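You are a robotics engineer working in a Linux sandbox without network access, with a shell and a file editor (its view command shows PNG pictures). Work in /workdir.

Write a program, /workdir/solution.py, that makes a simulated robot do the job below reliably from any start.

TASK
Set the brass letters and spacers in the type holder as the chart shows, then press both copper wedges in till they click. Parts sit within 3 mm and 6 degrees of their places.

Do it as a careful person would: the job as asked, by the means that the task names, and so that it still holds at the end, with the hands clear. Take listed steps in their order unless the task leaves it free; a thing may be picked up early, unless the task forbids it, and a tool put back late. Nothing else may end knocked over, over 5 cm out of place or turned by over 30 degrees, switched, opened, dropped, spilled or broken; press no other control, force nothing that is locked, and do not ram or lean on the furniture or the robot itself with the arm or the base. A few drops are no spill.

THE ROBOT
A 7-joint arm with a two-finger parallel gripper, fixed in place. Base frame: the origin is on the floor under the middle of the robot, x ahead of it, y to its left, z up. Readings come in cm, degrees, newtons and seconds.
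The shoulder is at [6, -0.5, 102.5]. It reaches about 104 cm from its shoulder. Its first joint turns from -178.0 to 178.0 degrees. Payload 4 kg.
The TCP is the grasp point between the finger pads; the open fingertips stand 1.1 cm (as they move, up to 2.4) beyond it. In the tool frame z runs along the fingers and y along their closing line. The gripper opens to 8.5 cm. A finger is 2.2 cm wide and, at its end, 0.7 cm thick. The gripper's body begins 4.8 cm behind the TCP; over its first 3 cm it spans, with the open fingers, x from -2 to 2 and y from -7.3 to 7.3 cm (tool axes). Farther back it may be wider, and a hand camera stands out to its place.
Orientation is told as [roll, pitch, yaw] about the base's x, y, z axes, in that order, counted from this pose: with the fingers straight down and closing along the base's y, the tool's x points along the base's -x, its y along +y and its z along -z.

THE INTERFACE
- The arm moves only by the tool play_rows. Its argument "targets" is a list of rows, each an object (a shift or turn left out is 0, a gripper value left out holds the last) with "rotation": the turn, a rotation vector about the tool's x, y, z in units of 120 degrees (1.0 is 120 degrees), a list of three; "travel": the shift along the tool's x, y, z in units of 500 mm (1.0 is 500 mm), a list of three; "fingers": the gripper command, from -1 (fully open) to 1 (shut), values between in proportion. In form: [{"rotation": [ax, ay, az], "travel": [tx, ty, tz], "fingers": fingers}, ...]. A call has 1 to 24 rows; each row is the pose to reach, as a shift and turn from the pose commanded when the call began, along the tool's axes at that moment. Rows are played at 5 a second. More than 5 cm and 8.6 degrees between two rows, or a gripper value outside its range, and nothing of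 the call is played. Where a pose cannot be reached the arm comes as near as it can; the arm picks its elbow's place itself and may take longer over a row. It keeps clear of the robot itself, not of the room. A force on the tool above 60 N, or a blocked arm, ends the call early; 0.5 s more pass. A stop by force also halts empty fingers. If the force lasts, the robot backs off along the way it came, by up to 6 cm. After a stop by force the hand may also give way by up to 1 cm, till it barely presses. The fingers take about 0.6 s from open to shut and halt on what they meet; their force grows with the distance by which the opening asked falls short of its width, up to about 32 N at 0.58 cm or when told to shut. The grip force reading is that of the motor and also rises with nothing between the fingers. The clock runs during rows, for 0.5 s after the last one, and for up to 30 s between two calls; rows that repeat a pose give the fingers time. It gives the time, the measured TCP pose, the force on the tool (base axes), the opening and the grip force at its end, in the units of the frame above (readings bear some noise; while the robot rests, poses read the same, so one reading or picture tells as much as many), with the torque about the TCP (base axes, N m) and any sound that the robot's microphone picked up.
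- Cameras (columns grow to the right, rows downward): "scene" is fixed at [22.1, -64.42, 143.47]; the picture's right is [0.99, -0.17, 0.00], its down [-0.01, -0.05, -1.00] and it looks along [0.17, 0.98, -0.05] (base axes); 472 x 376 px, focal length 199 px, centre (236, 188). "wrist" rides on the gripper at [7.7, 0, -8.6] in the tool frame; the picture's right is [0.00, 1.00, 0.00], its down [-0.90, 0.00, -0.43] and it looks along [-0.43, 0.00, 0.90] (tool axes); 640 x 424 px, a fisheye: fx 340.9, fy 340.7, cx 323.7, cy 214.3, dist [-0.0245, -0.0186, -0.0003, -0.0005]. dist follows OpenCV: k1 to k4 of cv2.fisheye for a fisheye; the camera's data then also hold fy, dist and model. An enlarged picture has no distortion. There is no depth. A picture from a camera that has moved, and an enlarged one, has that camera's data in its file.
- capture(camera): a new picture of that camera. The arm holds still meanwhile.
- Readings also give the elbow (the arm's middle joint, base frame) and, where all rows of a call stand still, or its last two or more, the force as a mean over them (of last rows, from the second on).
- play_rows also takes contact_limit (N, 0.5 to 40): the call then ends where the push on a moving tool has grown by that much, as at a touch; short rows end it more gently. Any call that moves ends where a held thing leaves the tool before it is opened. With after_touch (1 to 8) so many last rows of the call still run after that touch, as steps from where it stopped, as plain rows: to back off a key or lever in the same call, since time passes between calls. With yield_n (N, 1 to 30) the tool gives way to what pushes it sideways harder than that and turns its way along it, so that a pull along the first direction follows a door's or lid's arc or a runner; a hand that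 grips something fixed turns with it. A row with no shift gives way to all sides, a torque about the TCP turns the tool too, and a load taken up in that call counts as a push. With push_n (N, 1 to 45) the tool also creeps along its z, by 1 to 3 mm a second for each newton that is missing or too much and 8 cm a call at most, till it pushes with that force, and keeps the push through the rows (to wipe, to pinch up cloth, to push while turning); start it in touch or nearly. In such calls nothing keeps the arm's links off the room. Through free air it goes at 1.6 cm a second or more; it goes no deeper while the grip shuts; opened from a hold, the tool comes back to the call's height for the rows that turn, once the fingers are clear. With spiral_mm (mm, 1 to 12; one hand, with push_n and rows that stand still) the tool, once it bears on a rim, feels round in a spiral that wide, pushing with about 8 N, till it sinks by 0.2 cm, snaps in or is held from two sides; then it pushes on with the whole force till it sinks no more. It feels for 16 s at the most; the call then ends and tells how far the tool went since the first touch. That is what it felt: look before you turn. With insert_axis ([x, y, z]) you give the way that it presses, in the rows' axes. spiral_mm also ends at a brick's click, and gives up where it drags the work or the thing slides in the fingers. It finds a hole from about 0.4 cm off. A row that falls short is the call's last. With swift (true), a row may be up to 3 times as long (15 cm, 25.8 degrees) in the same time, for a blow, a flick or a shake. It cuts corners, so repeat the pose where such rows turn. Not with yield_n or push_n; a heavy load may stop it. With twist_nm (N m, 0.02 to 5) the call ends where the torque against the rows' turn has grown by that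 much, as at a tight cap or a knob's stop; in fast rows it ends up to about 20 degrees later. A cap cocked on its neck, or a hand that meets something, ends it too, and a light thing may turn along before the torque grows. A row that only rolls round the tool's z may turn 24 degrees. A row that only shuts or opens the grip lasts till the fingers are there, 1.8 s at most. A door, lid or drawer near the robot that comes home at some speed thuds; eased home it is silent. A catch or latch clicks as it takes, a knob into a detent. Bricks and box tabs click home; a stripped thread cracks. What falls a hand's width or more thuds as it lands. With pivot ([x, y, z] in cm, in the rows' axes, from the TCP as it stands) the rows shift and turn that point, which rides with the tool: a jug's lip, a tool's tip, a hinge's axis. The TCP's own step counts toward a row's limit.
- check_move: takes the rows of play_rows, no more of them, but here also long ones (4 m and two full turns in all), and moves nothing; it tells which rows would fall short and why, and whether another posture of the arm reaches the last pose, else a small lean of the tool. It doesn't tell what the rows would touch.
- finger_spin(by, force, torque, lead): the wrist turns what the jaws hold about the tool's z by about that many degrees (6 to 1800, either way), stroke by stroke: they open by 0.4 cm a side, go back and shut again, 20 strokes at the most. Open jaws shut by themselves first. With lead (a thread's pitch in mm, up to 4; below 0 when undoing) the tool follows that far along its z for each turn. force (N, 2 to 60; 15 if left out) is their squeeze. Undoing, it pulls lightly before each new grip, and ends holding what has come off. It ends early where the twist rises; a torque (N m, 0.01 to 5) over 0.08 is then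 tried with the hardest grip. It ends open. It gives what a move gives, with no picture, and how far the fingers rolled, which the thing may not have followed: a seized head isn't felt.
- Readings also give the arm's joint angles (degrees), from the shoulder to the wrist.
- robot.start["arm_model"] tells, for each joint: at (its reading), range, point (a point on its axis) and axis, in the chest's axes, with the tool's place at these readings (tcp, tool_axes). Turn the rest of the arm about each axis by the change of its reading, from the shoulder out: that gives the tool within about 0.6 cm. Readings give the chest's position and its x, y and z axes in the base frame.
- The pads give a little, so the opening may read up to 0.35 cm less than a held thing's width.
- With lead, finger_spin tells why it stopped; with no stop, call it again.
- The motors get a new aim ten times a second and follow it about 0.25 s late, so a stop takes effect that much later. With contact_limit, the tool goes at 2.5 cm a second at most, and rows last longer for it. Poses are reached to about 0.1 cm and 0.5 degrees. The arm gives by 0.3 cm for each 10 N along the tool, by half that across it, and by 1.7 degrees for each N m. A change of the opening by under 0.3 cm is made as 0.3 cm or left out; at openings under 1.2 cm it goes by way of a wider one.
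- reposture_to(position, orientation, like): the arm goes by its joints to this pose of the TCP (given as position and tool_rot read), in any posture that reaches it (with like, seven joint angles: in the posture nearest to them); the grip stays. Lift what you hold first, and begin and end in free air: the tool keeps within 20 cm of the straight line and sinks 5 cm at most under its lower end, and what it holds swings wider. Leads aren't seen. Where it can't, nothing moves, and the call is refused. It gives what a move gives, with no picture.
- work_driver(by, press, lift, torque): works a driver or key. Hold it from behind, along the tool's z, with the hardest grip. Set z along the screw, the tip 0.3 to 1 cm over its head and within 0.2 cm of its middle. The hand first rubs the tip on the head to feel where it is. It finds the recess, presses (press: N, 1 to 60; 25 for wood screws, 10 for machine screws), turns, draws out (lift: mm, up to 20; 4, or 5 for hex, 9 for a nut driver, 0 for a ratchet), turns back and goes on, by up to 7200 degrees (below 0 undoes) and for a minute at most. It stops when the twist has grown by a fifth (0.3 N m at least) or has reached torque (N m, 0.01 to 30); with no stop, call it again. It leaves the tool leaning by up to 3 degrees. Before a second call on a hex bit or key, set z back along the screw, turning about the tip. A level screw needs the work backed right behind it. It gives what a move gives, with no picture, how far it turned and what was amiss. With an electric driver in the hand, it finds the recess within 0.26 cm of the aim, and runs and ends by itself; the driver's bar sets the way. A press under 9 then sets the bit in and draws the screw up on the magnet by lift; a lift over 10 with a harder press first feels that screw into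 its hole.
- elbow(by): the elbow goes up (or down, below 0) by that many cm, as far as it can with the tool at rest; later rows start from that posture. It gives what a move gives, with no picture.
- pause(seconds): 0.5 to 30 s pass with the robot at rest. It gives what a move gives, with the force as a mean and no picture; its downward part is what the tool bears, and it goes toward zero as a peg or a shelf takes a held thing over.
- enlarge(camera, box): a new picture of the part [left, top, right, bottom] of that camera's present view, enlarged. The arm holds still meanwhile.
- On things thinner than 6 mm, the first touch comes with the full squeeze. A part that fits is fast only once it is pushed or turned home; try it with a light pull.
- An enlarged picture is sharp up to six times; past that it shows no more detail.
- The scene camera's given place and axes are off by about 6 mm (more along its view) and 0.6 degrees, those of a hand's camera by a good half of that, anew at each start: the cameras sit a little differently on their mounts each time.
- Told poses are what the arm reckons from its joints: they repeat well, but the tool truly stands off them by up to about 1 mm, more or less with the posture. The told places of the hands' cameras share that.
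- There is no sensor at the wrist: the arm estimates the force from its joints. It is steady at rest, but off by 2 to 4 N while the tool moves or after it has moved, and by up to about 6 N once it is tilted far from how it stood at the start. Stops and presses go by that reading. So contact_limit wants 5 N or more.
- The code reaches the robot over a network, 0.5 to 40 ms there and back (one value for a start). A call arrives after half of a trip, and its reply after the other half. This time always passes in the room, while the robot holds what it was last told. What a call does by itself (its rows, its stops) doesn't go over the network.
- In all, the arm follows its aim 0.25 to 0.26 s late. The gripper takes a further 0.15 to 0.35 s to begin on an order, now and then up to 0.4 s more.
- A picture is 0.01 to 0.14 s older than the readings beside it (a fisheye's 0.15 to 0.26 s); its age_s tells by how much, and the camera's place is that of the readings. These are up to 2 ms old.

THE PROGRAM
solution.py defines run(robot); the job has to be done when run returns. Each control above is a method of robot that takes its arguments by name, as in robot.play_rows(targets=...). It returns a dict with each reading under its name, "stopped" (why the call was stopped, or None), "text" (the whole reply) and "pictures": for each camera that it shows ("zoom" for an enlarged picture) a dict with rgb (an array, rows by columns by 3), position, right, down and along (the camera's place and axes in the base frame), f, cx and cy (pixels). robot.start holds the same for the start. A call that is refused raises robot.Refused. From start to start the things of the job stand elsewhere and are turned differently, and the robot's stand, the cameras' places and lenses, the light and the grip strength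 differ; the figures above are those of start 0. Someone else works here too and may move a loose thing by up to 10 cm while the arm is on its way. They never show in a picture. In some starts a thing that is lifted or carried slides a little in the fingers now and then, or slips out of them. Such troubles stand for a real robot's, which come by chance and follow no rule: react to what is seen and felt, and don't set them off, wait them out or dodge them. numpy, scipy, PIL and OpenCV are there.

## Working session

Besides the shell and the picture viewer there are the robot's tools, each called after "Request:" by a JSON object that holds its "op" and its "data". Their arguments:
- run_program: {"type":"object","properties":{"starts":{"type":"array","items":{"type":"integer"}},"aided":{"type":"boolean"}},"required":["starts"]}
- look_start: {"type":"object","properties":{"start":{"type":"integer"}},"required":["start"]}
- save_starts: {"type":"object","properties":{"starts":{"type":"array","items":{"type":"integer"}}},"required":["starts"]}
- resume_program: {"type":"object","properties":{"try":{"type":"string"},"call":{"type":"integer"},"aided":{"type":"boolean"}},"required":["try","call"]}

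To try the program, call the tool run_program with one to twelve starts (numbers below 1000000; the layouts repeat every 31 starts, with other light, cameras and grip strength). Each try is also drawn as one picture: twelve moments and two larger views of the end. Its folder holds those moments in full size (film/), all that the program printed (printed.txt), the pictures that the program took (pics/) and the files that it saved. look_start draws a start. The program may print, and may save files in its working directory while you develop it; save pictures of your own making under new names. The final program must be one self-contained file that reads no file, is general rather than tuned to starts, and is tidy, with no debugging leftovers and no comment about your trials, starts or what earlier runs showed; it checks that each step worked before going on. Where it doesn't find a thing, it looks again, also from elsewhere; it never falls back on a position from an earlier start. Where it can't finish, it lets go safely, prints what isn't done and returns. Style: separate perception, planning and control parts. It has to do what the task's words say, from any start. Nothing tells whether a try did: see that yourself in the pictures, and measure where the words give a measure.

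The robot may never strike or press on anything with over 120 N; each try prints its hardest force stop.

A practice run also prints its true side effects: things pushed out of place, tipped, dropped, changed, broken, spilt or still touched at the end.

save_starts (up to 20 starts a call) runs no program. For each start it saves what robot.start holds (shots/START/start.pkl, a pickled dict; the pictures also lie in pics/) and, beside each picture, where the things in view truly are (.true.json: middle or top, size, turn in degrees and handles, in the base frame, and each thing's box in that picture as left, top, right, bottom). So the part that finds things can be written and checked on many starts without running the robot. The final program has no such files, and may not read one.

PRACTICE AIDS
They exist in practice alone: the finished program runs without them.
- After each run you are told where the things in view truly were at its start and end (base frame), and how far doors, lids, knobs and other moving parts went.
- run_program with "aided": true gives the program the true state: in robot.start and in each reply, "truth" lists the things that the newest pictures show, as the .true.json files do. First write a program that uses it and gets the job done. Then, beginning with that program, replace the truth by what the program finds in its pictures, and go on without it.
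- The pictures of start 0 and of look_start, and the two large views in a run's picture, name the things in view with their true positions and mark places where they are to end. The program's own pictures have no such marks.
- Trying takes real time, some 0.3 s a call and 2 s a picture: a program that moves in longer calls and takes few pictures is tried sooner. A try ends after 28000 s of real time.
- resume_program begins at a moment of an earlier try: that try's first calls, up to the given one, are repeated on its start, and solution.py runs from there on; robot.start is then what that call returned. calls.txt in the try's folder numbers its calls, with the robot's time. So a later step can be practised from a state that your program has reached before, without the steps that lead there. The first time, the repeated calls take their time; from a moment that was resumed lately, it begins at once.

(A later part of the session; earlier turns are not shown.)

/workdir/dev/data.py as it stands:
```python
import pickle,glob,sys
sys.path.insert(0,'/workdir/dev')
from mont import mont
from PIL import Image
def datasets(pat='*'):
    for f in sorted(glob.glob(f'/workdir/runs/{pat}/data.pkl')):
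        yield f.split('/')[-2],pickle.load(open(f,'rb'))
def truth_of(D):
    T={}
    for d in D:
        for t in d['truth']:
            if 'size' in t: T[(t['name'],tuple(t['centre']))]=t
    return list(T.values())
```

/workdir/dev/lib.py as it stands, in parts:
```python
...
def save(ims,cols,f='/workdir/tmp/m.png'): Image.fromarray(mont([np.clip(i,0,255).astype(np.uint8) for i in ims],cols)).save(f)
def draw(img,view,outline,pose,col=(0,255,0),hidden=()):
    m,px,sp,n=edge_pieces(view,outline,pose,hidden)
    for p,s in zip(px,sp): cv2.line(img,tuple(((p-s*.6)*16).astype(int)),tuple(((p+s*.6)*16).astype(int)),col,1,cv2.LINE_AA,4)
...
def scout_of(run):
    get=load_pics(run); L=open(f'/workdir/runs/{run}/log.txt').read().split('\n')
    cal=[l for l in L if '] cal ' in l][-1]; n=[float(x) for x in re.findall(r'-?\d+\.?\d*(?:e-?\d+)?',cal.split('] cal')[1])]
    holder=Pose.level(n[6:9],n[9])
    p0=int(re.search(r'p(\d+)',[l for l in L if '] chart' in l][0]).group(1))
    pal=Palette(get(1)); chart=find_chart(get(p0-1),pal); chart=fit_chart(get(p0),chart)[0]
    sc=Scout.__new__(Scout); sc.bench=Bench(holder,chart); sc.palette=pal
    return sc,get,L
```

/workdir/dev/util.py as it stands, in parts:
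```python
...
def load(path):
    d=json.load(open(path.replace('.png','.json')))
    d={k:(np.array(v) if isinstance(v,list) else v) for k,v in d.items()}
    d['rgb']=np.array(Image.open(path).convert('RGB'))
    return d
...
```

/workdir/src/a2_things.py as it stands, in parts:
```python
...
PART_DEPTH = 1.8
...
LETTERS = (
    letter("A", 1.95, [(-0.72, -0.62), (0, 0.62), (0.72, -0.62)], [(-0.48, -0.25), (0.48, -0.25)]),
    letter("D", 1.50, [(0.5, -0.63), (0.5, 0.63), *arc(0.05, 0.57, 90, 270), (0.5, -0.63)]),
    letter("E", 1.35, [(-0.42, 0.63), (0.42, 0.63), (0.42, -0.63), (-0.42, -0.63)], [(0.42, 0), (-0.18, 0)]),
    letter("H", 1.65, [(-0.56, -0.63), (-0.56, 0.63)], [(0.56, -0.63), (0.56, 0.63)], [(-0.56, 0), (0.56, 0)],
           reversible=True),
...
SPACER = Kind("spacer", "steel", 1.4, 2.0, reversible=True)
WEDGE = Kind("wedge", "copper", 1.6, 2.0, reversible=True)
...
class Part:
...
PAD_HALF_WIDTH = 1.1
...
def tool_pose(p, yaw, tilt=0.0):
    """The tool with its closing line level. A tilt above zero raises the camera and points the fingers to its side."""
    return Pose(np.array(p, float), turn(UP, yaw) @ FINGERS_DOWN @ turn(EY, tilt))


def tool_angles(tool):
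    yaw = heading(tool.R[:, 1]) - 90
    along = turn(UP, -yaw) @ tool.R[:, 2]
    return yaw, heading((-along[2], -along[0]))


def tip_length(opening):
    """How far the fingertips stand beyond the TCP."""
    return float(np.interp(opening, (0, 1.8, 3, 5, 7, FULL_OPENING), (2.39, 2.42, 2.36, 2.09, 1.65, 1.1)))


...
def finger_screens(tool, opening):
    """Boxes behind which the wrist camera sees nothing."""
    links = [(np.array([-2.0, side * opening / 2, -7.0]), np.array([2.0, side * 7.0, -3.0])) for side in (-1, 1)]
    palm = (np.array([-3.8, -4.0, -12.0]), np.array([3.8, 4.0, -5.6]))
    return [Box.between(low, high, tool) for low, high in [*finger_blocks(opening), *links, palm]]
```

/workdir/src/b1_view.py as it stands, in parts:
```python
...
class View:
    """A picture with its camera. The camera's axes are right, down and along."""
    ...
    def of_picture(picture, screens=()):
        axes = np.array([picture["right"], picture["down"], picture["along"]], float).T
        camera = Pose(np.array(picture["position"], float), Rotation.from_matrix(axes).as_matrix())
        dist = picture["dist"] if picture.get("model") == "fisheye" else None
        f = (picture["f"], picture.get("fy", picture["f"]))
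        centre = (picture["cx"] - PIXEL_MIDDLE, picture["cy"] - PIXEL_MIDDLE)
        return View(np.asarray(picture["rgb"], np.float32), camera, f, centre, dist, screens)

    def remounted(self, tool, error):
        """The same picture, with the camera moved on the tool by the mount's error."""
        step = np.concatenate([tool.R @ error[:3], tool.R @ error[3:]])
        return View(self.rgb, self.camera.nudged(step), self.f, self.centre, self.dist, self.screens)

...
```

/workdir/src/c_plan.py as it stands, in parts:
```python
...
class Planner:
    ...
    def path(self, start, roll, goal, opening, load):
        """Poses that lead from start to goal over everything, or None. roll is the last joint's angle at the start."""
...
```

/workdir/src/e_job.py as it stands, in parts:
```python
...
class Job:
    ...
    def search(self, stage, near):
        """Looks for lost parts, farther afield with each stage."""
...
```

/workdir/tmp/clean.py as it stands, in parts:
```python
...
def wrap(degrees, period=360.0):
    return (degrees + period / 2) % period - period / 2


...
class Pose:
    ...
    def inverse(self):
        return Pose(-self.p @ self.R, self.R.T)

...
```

```bash
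cd /workdir && cat > dev/events.py <<'E'
import glob,json,sys,numpy as np
for run in sorted(glob.glob('runs/02[45]_start*')):
    F=sorted([f for f in glob.glob(run+'/pics/*.json') if 'scene' not in f and 'true' not in f],key=lambda f:int(f.split('/')[-1].split('_')[0]))
    P=[(int(f.split('/')[-1].split('_')[0]),'zoom' in f,json.load(open(f))) for f in F]
    first=next(i for i,(n,z,j) in enumerate(P) if not z and j['position'][2]-88.5<23)
    wide=[(n,round(j['position'][2]-88.5)) for n,z,j in P[first:] if not z and j['position'][2]-88.5>24]
    slid=[P[i][0] for i in range(first,len(P)-2) if all(p[1] for p in P[i:i+3]) and P[i+1][0]==P[i][0]+1 and np.linalg.norm(np.subtract(P[i+2][2]['position'][:2],P[i][2]['position'][:2]))<1 and P[i+2][2]['f']>1.5*P[i][2]['f']]
    print(run,'wide looks',wide,'regrips',slid)
E
python3 dev/events.py
```

```text
runs/024_start12 wide looks [] regrips []
runs/024_start13 wide looks [] regrips []
runs/024_start14 wide looks [(583, 30)] regrips [308]
runs/024_start15 wide looks [] regrips [391]
runs/024_start16 wide looks [(142, 30)] regrips []
runs/024_start17 wide looks [(480, 30)] regrips [315]
runs/025_start18 wide looks [] regrips []
runs/025_start19 wide looks [] regrips [146, 180]
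runs/025_start20 wide looks [] regrips []
runs/025_start21 wide looks [(446, 30)] regrips []
runs/025_start22 wide looks [] regrips []
runs/025_start23 wide looks [] regrips []
runs/025_start24 wide looks [] regrips []
runs/025_start25 wide looks [(284, 30), (406, 30), (661, 30)] regrips []
runs/025_start26 wide looks [] regrips []
runs/025_start27 wide looks [] regrips []
runs/025_start28 wide looks [(406, 30), (510, 30)] regrips []
runs/025_start29 wide looks [] regrips []
```

View /workdir/runs/025_start27/pics/037_wrist.png

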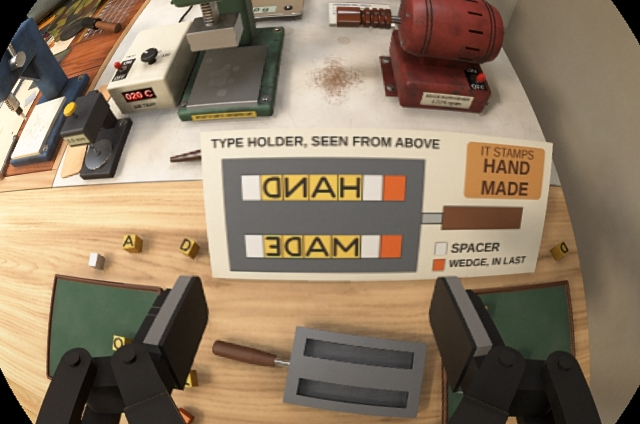

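```bash
cd /workdir && python3 - <<'E'
import glob,cv2,numpy as np
rows=[]
for s,n in ((19,146),(19,180),(21,446),(25,284),(25,406),(25,661),(28,406),(28,510)):
    F=sorted([f for f in glob.glob(f'runs/025_start{s}/pics/*.png') if 'scene' not in f],key=lambda f:int(f.split('/')[-1].split('_')[0]))
    i=next(k for k,f in enumerate(F) if int(f.split('/')[-1].split('_')[0])==n)
    row=[]
    for f in F[i-2:i+6]:
        im=cv2.resize(cv2.imread(f),(230,180),interpolation=cv2.INTER_AREA); cv2.putText(im,f'{s}:'+f.split('/')[-1][:-4],(3,14),0,.5,(255,255,255),2); row.append(im)
    rows.append(np.hstack(row+[np.zeros_like(row[0])]*(8-len(row))))
cv2.imwrite('tmp/ev.png',np.vstack(rows))
E
```

```text
(no output)
```

View /workdir/tmp/ev.png

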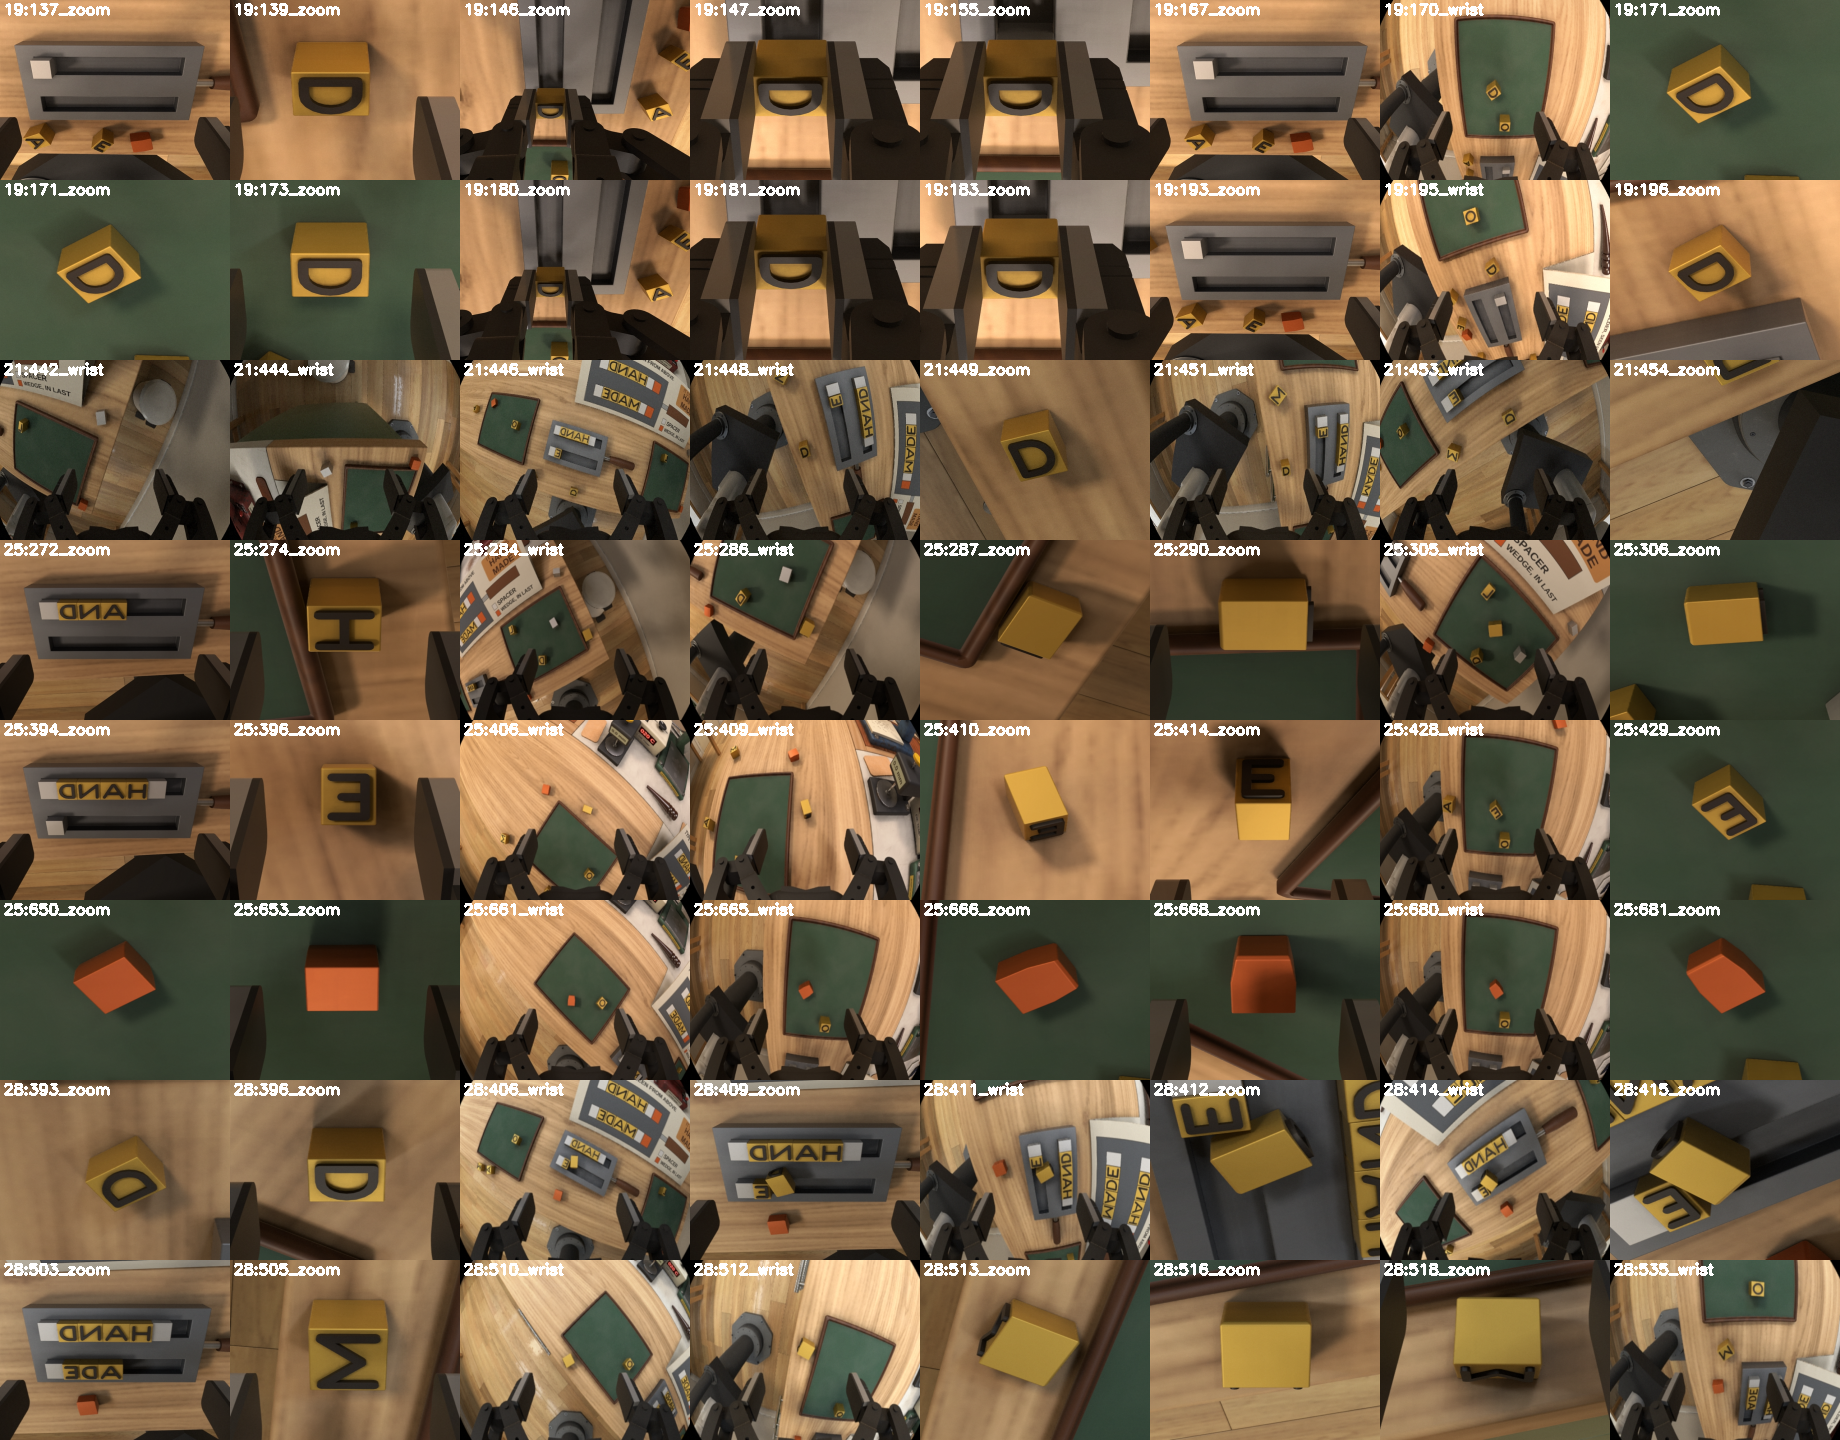

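```bash
cd /workdir && ls runs/025_start19/pics | grep png | sed -n '44,66p' | tr '\n' ' '; python3 - <<'E'
import glob,cv2,numpy as np,json
F=sorted([f for f in glob.glob(f'runs/025_start19/pics/*zoom.png')],key=lambda f:int(f.split('/')[-1].split('_')[0]))
N=[int(f.split('/')[-1].split('_')[0]) for f in F]
held=[n for n in N if n-1 in N and n>140][:4]
print(held); row=[]
for n in [147,155,181,183]+held[2:]:
    f=F[N.index(n)]; print(n,json.load(open(f[:-3]+'json')))
    im=cv2.resize(cv2.imread(f),(480,480),interpolation=cv2.INTER_AREA); cv2.putText(im,str(n),(3,20),0,.7,(255,255,255),2); row.append(im)
cv2.imwrite('tmp/ev2.png',np.vstack([np.hstack(row[:3]),np.hstack(row[3:])]))
E
sed -n 128,182p runs/025_start19/calls.txt | tr '\n' ';' | sed 's/ s play_rows//g'
```

```text
093_zoom.png 095_zoom.png 097_wrist.png 098_zoom.png 101_wrist.png 102_zoom.png 104_wrist.png 106_wrist.png 109_zoom.png 119_zoom.png 120_zoom.png 137_zoom.png 139_zoom.png 146_zoom.png 147_zoom.png 155_zoom.png 167_zoom.png 170_wrist.png 171_zoom.png 173_zoom.png 180_zoom.png 181_zoom.png 183_zoom.png [147, 181, 206, 230]
147 {'position': [36.28, 31.08, 105.16], 'right': [-0.6931, -0.7208, 0.0027], 'down': [-0.65, 0.6266, 0.43], 'along': [-0.3116, 0.2963, -0.9029], 'f': 1466.2, 'cx': 323.4, 'cy': 14.6, 'age_s': 0.219}
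155 {'position': [35.66, 31.72, 105.21], 'right': [-0.6933, -0.7207, 0.002], 'down': [-0.6501, 0.6265, 0.43], 'along': [-0.3111, 0.2968, -0.9029], 'f': 1466.2, 'cx': 323.4, 'cy': 14.6, 'age_s': 0.236}
181 {'position': [36.24, 31.05, 105.25], 'right': [-0.6955, -0.7186, 0.0045], 'down': [-0.648, 0.6299, 0.4282], 'along': [-0.3106, 0.2949, -0.9036], 'f': 1466.2, 'cx': 323.4, 'cy': 14.6, 'age_s': 0.237}
183 {'position': [36.21, 30.99, 106.19], 'right': [-0.6953, -0.7188, 0.0044], 'down': [-0.6482, 0.6296, 0.4281], 'along': [-0.3105, 0.2949, -0.9037], 'f': 1570.7, 'cx': 323.4, 'cy': 20.6, 'age_s': 0.224}
206 {'position': [36.28, 31.0, 105.27], 'right': [-0.6909, -0.723, -0.0039], 'down': [-0.6534, 0.6221, 0.4314], 'along': [-0.3095, 0.3005, -0.9022], 'f': 1466.2, 'cx': 323.4, 'cy': 14.6, 'age_s': 0.213}
230 {'position': [37.37, 29.88, 105.15], 'right': [-0.6932, -0.7208, -0.0017], 'down': [-0.6508, 0.6248, 0.4313], 'along': [-0.3099, 0.3, -0.9022], 'f': 1470.7, 'cx': 323.1, 'cy': 27.8, 'age_s': 0.236}
128 202.0;129 204.4;130 205.3;131 205.4 s enlarge;132 211.0;133 214.8;134 217.1;135 220.2;136 221.9;137 223.1;138 225.2;139 229.4 s reposture_to;140 231.8;141 231.8 s enlarge;142 236.1;143 236.1 s capture;144 236.2 s enlarge;145 238.8;146 238.8 s enlarge;147 240.9;148 242.9;149 244.2;150 249.7;151 253.4;152 253.5 s enlarge;153 253.7 s enlarge;154 254.6;155 254.7 s enlarge;156 260.3;157 263.5;158 266.2;159 271.2;160 272.7;161 273.9;162 278.3;163 278.3 s enlarge;164 282.2;165 282.2 s capture;166 282.4 s enlarge;167 285.0;168 285.1 s enlarge;169 287.3;170 289.3;171 290.6;172 296.1;173 299.2;174 299.3 s enlarge;175 299.5 s enlarge;176 300.6;177 303.0;178 303.9;179 304.9;180 305.8;181 306.8;182 309.9;
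```

View /workdir/tmp/ev2.png

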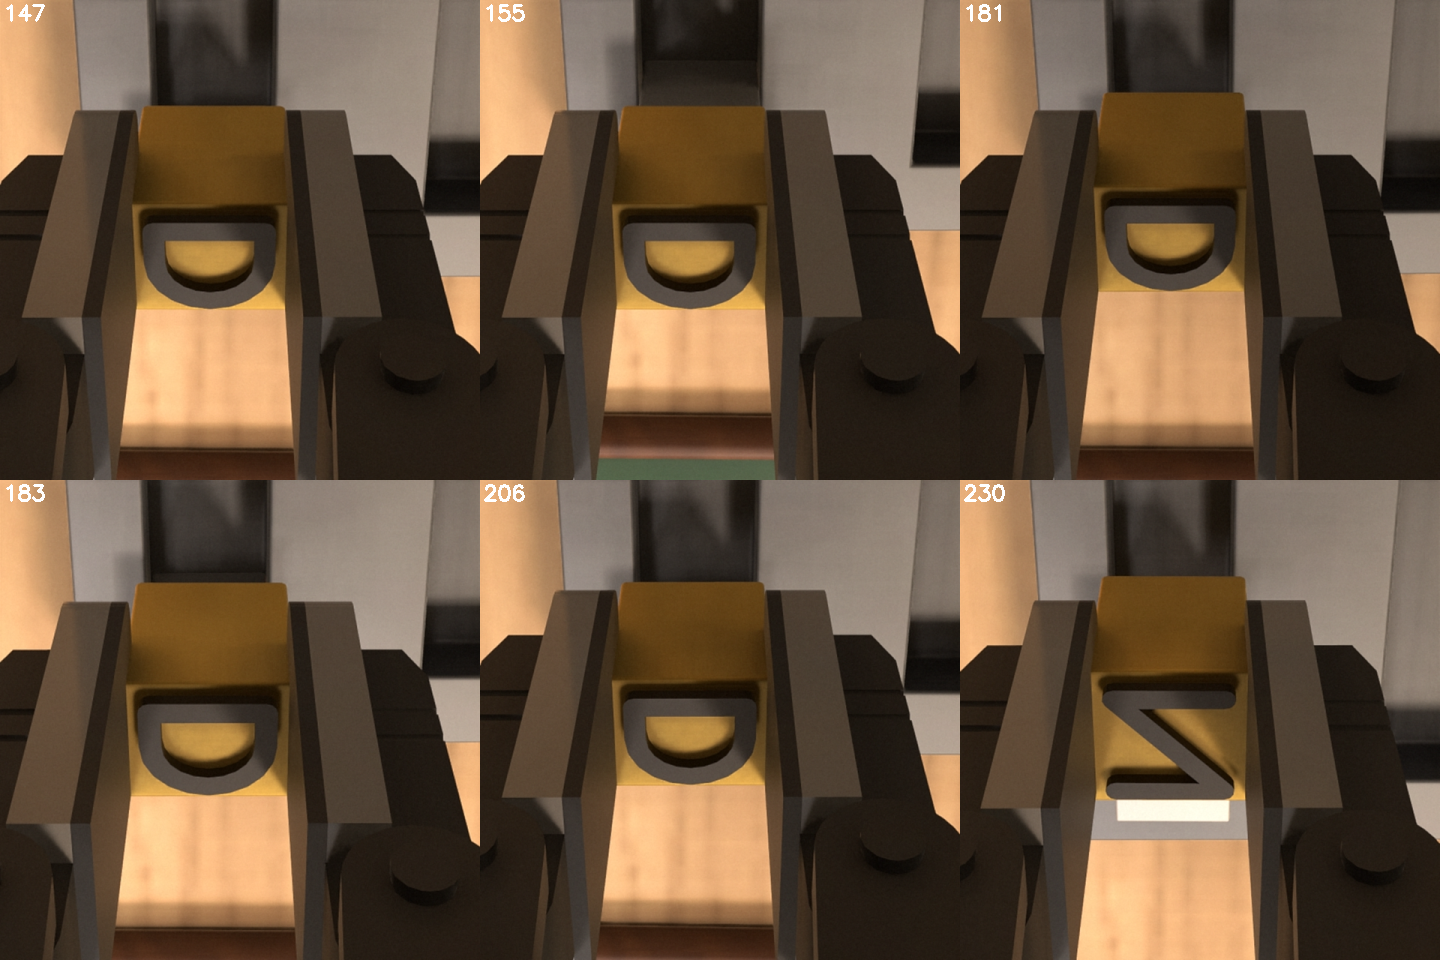

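Request:
{"op": "save_starts", "data": {"starts": [18,19,20,21,22,23,24,25,26,27,28,29]}}

```text
shots/18: start.pkl, pics/000_scene.true.json, pics/000_wrist.true.json
shots/19: start.pkl, pics/000_scene.true.json, pics/000_wrist.true.json
shots/20: start.pkl, pics/000_scene.true.json, pics/000_wrist.true.json
shots/21: start.pkl, pics/000_scene.true.json, pics/000_wrist.true.json
shots/22: start.pkl, pics/000_scene.true.json, pics/000_wrist.true.json
shots/23: start.pkl, pics/000_scene.true.json, pics/000_wrist.true.json
shots/24: start.pkl, pics/000_scene.true.json, pics/000_wrist.true.json
shots/25: start.pkl, pics/000_scene.true.json, pics/000_wrist.true.json
shots/26: start.pkl, pics/000_scene.true.json, pics/000_wrist.true.json
shots/27: start.pkl, pics/000_scene.true.json, pics/000_wrist.true.json
shots/28: start.pkl, pics/000_scene.true.json, pics/000_wrist.true.json
shots/29: start.pkl, pics/000_scene.true.json, pics/000_wrist.true.json
```

```bash
cd /workdir && cat runs/022_start*/log.txt runs/023_start*/log.txt runs/024_start*/log.txt | grep " held " | python3 -c "
import sys,re
n=0
for l in sys.stdin:
    n+=1
    m=re.search(r'steady ([\d.]+) slid ([\d.]+)',l)
    if float(m[2])-float(m[1])>0.06: print(l.strip())
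print(n)" | head -50
```

```text
[208 p58] held spacer steady 0.74 slid 0.91 [-0.06  0.    0.01] 1.4
[273 p65] held D steady 0.65 slid 0.78 [-0.22 -0.    0.32] 2.1
[310 p69] held N steady 0.68 slid 0.80 [-0.15  0.    0.19] 1.3
[421 p81] held spacer steady 0.78 slid 0.88 [-0.06  0.    0.05] 1.2
[492 p88] held spacer steady 0.81 slid 0.89 [-0.09 -0.   -0.  ] 0.1
[544 p94] held E steady 0.75 slid 0.81 [0.09 0.   0.  ] 0.0
[653 p105] held A steady 0.74 slid 0.80 [ 0.02 -0.    0.  ] 0.1
[798 p133] held spacer steady 0.80 slid 0.90 [0.02 0.   0.  ] 0.0
[969 p149] held wedge steady 0.79 slid 0.92 [-0.12 -0.    0.15] 1.0
[278 p68] held spacer steady 0.82 slid 0.88 [ 0.01  0.   -0.  ] 0.1
[346 p75] held D steady 0.70 slid 0.76 [-0.01 -0.    0.  ] 0.0
[534 p94] held spacer steady 0.77 slid 0.89 [-0.03 -0.   -0.01] 1.2
[580 p100] held spacer steady 0.81 slid 0.89 [-0.04  0.    0.  ] 0.1Traceback (most recent call last):
  File "<string>", line 7, in <module>
    if float(m[2])-float(m[1])>0.06: print(l.strip())
             ~^^^
TypeError: 'NoneType' object is not subscriptable
```

```bash
cd /workdir && for r in runs/02[0234]_start*; do grep -H " held .*steady" $r/log.txt; done 2>/dev/null | python3 -c "
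import sys,re
n=0
for l in sys.stdin:
    n+=1
    m=re.search(r'steady ([\d.]+) slid ([\d.]+)',l)
    if float(m[2])-float(m[1])>0.099 or float(m[2])<.6: print(l.strip()[5:].replace('/log.txt',''))
print(n)" | head -70; grep -h "\] in " runs/02[234]_start*/log.txt | awk '{print $5,$6,$7}' | sort | uniq -c; grep -h "SETBACK" runs/02[24]_start*/log.txt | cut -d']' -f2 | sort | uniq -c
```

```text
020_start1:[312 p77] held spacer steady 0.77 slid 0.88 [ 0.   -0.    0.06] 1.0
020_start1:[458 p100] held N steady 0.72 slid 0.82 [-0.08  0.   -0.  ] 0.0
020_start1:[1015 p154] held spacer steady 0.66 slid 0.85 [-0.03 -0.    0.31] 0.7
020_start1:[1080 p161] held spacer steady 0.78 slid 0.88 [-0.05  0.   -0.  ] 0.0
020_start1:[1476 p216] held spacer steady 0.76 slid 0.89 [ 0.01 -0.    0.03] 1.2
020_start10:[301 p70] held spacer steady 0.73 slid 0.88 [-0.02  0.    0.06] 1.3
020_start10:[333 p74] held D steady 0.70 slid 0.81 [-0.18 -0.    0.19] 1.5
020_start10:[429 p89] held N steady 0.66 slid 0.78 [-0.06 -0.    0.21] 1.0
020_start10:[727 p125] held spacer steady 0.76 slid 0.87 [-0.03  0.    0.06] 1.1
020_start5:[165 p50] held spacer steady 0.78 slid 0.90 [-0.83  0.   -0.9 ] 6.8
020_start5:[167 p51] held spacer steady 0.69 slid 0.92 [ 0.52 -0.   -0.05] 31.9
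020_start7:[515 p99] held A steady 0.65 slid 0.75 [ 0.02 -0.   -0.  ] 0.1
020_start7:[548 p103] held H steady 0.75 slid 0.85 [ 0.03 -0.   -0.  ] 0.1
020_start7:[769 p135] held E steady 0.62 slid 0.75 [-0.14  0.    0.35] 1.9
020_start7:[837 p142] held D steady 0.63 slid 0.76 [-0.21 -0.    0.28] 1.5
020_start9:[166 p53] held spacer steady 0.79 slid 0.91 [-0.09  0.   -0.04] 1.0
020_start9:[273 p64] held N steady 0.69 slid 0.80 [-0.31 -0.    0.38] 7.9
020_start9:[920 p241] held spacer steady 0.82 slid 0.92 [ 0.01 -0.    0.03] 1.1
020_start9:[1404 p303] held spacer steady 0.76 slid 0.90 [-0.05 -0.    0.05] 1.2
022_start125:[208 p58] held spacer steady 0.74 slid 0.91 [-0.06  0.    0.01] 1.4
022_start125:[273 p65] held D steady 0.65 slid 0.78 [-0.22 -0.    0.32] 2.1
022_start125:[310 p69] held N steady 0.68 slid 0.80 [-0.15  0.    0.19] 1.3
022_start125:[421 p81] held spacer steady 0.78 slid 0.88 [-0.06  0.    0.05] 1.2
022_start125:[798 p133] held spacer steady 0.80 slid 0.90 [0.02 0.   0.  ] 0.0
022_start125:[969 p149] held wedge steady 0.79 slid 0.92 [-0.12 -0.    0.15] 1.0
022_start126:[534 p94] held spacer steady 0.77 slid 0.89 [-0.03 -0.   -0.01] 1.2
022_start127:[478 p90] held H steady 0.68 slid 0.83 [-0.35 -0.    0.52] 8.6
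022_start127:[553 p98] held spacer steady 0.78 slid 0.91 [-0.14  0.    0.17] 1.0
022_start127:[818 p128] held D steady 0.66 slid 0.78 [-0.11  0.    0.14] 0.3
022_start127:[974 p143] held spacer steady 0.80 slid 0.90 [-0.01 -0.    0.11] 0.7
022_start128:[456 p80] held spacer steady 0.74 slid 0.86 [-0.14 -0.    0.11] 1.3
022_start129:[202 p52] held spacer steady 0.79 slid 0.91 [-0.13  0.    0.05] 1.2
022_start129:[452 p79] held spacer steady 0.65 slid 0.85 [-0.89 -0.   -0.35] 0.9
022_start129:[492 p88] held spacer steady 0.76 slid 0.86 [-0.03 -0.    0.11] 1.0
022_start129:[614 p99] held D steady 0.66 slid 0.79 [-0.13  0.    0.28] 1.2
022_start129:[791 p117] held spacer steady 0.72 slid 0.89 [-0.06  0.    0.21] 1.5
022_start129:[878 p124] held wedge steady 0.60 slid 0.91 [-0.07  0.    0.23] 1.6
022_start129:[1011 p136] held wedge steady 0.81 slid 0.91 [-0.03  0.    0.09] 0.7
022_start130:[210 p58] held spacer steady 0.74 slid 0.88 [-0.11 -0.    0.07] 1.2
022_start130:[251 p62] held D steady 0.67 slid 0.77 [ 0.07  0.   -0.  ] 0.1
022_start130:[443 p82] held spacer steady 0.79 slid 0.90 [-0.02 -0.    0.02] 1.1
022_start130:[524 p90] held D steady 0.57 slid 0.78 [-0.04  0.    0.39] 1.0
022_start130:[840 p122] held wedge steady 0.66 slid 0.92 [-0.09  0.    0.24] 1.2
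022_start130:[988 p139] held wedge steady 0.74 slid 0.93 [-0.11  0.    0.1 ] 1.3
022_start131:[264 p63] held spacer steady 0.62 slid 0.82 [0.03 0.   0.22] 1.1
022_start131:[301 p67] held D steady 0.65 slid 0.79 [-0.13 -0.    0.28] 1.5
022_start131:[375 p75] held A steady 0.62 slid 0.72 [-0.07 -0.    0.16] 1.2
022_start131:[458 p83] held spacer steady 0.72 slid 0.84 [-0.01 -0.    0.13] 1.0
022_start131:[610 p103] held D steady 0.70 slid 0.80 [-0.17 -0.   -0.  ] 0.1
022_start131:[731 p114] held M steady 0.72 slid 0.84 [-0.14 -0.    0.16] 1.0
022_start132:[240 p60] held D steady 0.67 slid 0.80 [-0.26  0.    0.29] 1.2
022_start132:[466 p83] held spacer steady 0.71 slid 0.85 [-0.05  0.    0.14] 0.6
022_start132:[534 p90] held E steady 0.70 slid 0.80 [-0.02 -0.   -0.  ] 0.1
022_start132:[720 p108] held M steady 0.58 slid 0.75 [-0.   -0.    0.23] 1.1
022_start133:[361 p77] held N steady 0.62 slid 0.77 [-0.35  0.    0.49] 8.4
022_start133:[480 p92] held H steady 0.64 slid 0.77 [-0.22  0.    0.5 ] 9.0
022_start133:[863 p143] held spacer steady 0.73 slid 0.88 [-0.11  0.    0.26] 1.2
022_start133:[1132 p163] held wedge steady 0.77 slid 0.90 [-0.02 -0.    0.14] 1.1
022_start134:[194 p55] held spacer steady 0.77 slid 0.88 [-0.01  0.    0.02] 1.1
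022_start134:[230 p59] held D steady 0.65 slid 0.79 [-0.15 -0.    0.27] 1.5
022_start134:[801 p118] held spacer steady 0.79 slid 0.90 [-0.05 -0.    0.04] 1.0
022_start135:[185 p53] held spacer steady 0.72 slid 0.87 [-0.02 -0.    0.03] 1.3
022_start135:[365 p73] held spacer steady 0.78 slid 0.89 [-0.05 -0.    0.12] 1.2
022_start135:[401 p77] held spacer steady 0.71 slid 0.87 [ 0.01 -0.    0.04] 1.3
022_start135:[536 p91] held D steady 0.66 slid 0.80 [-0.15  0.    0.31] 2.1
022_start135:[782 p117] held wedge steady 0.82 slid 0.93 [-0.18  0.    0.04] 0.9
023_start124:[669 p109] held spacer steady 0.75 slid 0.90 [-0.02 -0.   -0.  ] 1.3
023_start124:[846 p135] held spacer steady 0.79 slid 0.92 [-0.08 -0.   -0.04] 1.0
023_start124:[1165 p178] held spacer steady 0.81 slid 0.91 [-0.04 -0.    0.  ] 0.0
023_start64:[279 p68] held D steady 0.61 slid 0.79 [-0.13  0.    0.63] 3.3
      1 -0.15 0 0
      4 0 -0.1 0
    319 0 0 0
      5 0 0.1 0
      1 0.15 0 0
      4  SETBACK a part has slid too far in the fingers
      5  SETBACK a part is no longer where it was
      6  SETBACK a part slipped out of the fingersException ignored on flushing sys.stdout:
BrokenPipeError: [Errno 32] Broken pipe
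```

```bash
cd /workdir && cat > dev/held_data.py <<'E'
exec(open('/workdir/dev/lib.py').read())
import os,json
KN={k.name:k for k in (*LETTERS,SPACER,WEDGE)}
out=[]
for r in sorted(glob.glob('runs/02[0-4]_start*')):
    run=r[5:]
    if not os.path.exists(r+'/pics.pkl'): continue
    P=pickle.load(open(r+'/pics.pkl','rb')); L=open(r+'/log.txt').read().split('\n')
    hy=None
    for i,l in enumerate(L):
        if '] cal ' in l: hy=float(l.split()[-1])
        if '] held ' in l and 'steady' in l and '] holder' in L[i-1]:
            n=int(re.search(r'p(\d+)',l).group(1)); d=P[n-1]
            out.append(dict(run=run,n=n,kind=l.split()[3],d=d,hy=hy,line=l,after=L[i+1:i+5]))
pickle.dump(out,open('tmp/held.pkl','wb')); print(len(out))
E
python3 dev/held_data.py; cat > dev/held_lib.py <<'E'
exec(open('/workdir/dev/lib.py').read())
KN={k.name:k for k in (*LETTERS,SPACER,WEDGE)}
HELD=pickle.load(open('/workdir/tmp/held.pkl','rb'))
def case(e):
    d=e['d']; pic=dict(d['pic']); pic['rgb']=cv2.imdecode(pic['rgb'],1); tool=Pose(*d['tool'])
    v=View.of_picture(pic,finger_screens(tool,d['width']-.1)[:2]).remounted(tool,d['error']); k=KN[e['kind']]
    side=180*(abs(wrap(tool_angles(tool)[0]-e['hy']))>90)
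    grip=np.array([PAD_HALF_WIDTH+0.1-k.width/2,0,Planner.TIP_OVER_FOOT+tip_length(PART_DEPTH)-k.height/2])
    return v,tool,Part(k,tool@tool_pose(grip,side).inverse())
E
cat > dev/held_show.py <<'E'
exec(open('/workdir/dev/held_lib.py').read())
ims=[]
for i,e in enumerate(HELD):
    n=[float(x) for x in re.findall(r'-?\d+\.?\d*',e['line'].split('slid')[1])]
    if abs(n[1])>.3 or abs(n[3])>.45 or n[4]>4:
        v,tool,part=case(e); im=np.ascontiguousarray(v.rgb.astype(np.uint8)); draw(im,v,part.kind.outline,part.pose)
        print(i,e['run'],e['line'],e['d']['width'],'|',[a[:40] for a in e['after'] if '] in ' in a or 'down' in a])
        im=cv2.resize(im[60:520,110:530],(336,368),interpolation=cv2.INTER_AREA); cv2.putText(im,str(i),(3,20),0,.7,(255,255,255),2); ims.append(im)
save(ims[:20],5)
E
python3 dev/held_show.py
```

```text
434
39 020_start5 [165 p50] held spacer steady 0.78 slid 0.90 [-0.83  0.   -0.9 ] 6.8 1.8 | ['[179 p51] down 1.61']
72 021_start62 [748 p132] held E steady 0.67 slid 0.80 [-0.18 -0.    0.18] 7.3 1.81 | ['[758 p132] in E 0 0 0 left 0.05']
89 021_start69 [1069 p151] held M steady 0.67 slid 0.79 [-0.1  0.   0.2] 4.8 1.8 | ['[1076 p151] in M 0 0 0 left 0.08']
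92 021_start71 [338 p75] held N steady 0.56 slid 0.79 [-0.   -0.    0.48] 1.3 1.81 | ['[353 p75] in N 0 0 0 left 0.05']
105 021_start73 [193 p55] held D steady 0.64 slid 0.76 [-0.37 -0.    0.53] 8.8 1.78 | ['[202 p55] in D 0 0 0 left 0.04']
150 022_start127 [478 p90] held H steady 0.68 slid 0.83 [-0.35 -0.    0.52] 8.6 1.8 | ['[488 p90] in H 0 0 0 left 0.06']
180 022_start129 [452 p79] held spacer steady 0.65 slid 0.85 [-0.89 -0.   -0.35] 0.9 1.79 | ['[461 p80] down 1.31']
233 022_start133 [361 p77] held N steady 0.62 slid 0.77 [-0.35  0.    0.49] 8.4 1.79 | ['[372 p77] in N 0 0 0 left 0.03']
235 022_start133 [480 p92] held H steady 0.64 slid 0.77 [-0.22  0.    0.5 ] 9.0 1.79 | ['[494 p92] in H 0 0 0 left 0.08']
288 023_start64 [279 p68] held D steady 0.61 slid 0.79 [-0.13  0.    0.63] 3.3 1.8 | []
303 023_start66 [280 p65] held D steady 0.62 slid 0.79 [-0.06 -0.    0.2 ] 9.4 1.81 | ['[288 p65] in D 0 0 0 left 0.03']
305 023_start66 [392 p79] held A steady 0.65 slid 0.80 [-0.44  0.   -0.02] 15.0 1.81 | ['[410 p80] down 0.68']
307 023_start66 [577 p104] held H steady 0.65 slid 0.77 [-0.07 -0.    0.02] 7.4 1.81 | ['[589 p104] in H 0 0 0 left 0.06']
311 023_start66 [908 p149] held D steady 0.63 slid 0.77 [-0.43 -0.    0.64] 9.2 1.81 | ['[924 p150] down 0.39']
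325 023_start96 [648 p109] held E steady 0.56 slid 0.79 [-0.17 -0.    0.59] 1.2 1.82 | ['[659 p110] down 0.51']
349 024_start12 [227 p66] held N steady 0.65 slid 0.79 [-0.33 -0.    0.47] 8.0 1.8 | ['[234 p66] in N 0 0 0 left 0.04']
354 024_start12 [413 p96] held E steady 0.60 slid 0.79 [-0.28 -0.    0.49] 1.7 1.8 | ['[421 p96] in E 0 0 0 left 0.05']
381 024_start14 [380 p90] held spacer steady 0.68 slid 0.86 [-0.78 -0.   -0.88] 23.1 1.8 | ['[386 p91] down 0.85']
398 024_start15 [449 p93] held D steady 0.69 slid 0.79 [-0.47  0.    0.63] 9.2 1.82 | ['[462 p94] down -0.43']
426 024_start17 [372 p87] held E steady 0.71 slid 0.82 [-0.42  0.    0.58] 9.4 1.8 | ['[385 p88] down -0.35']
```

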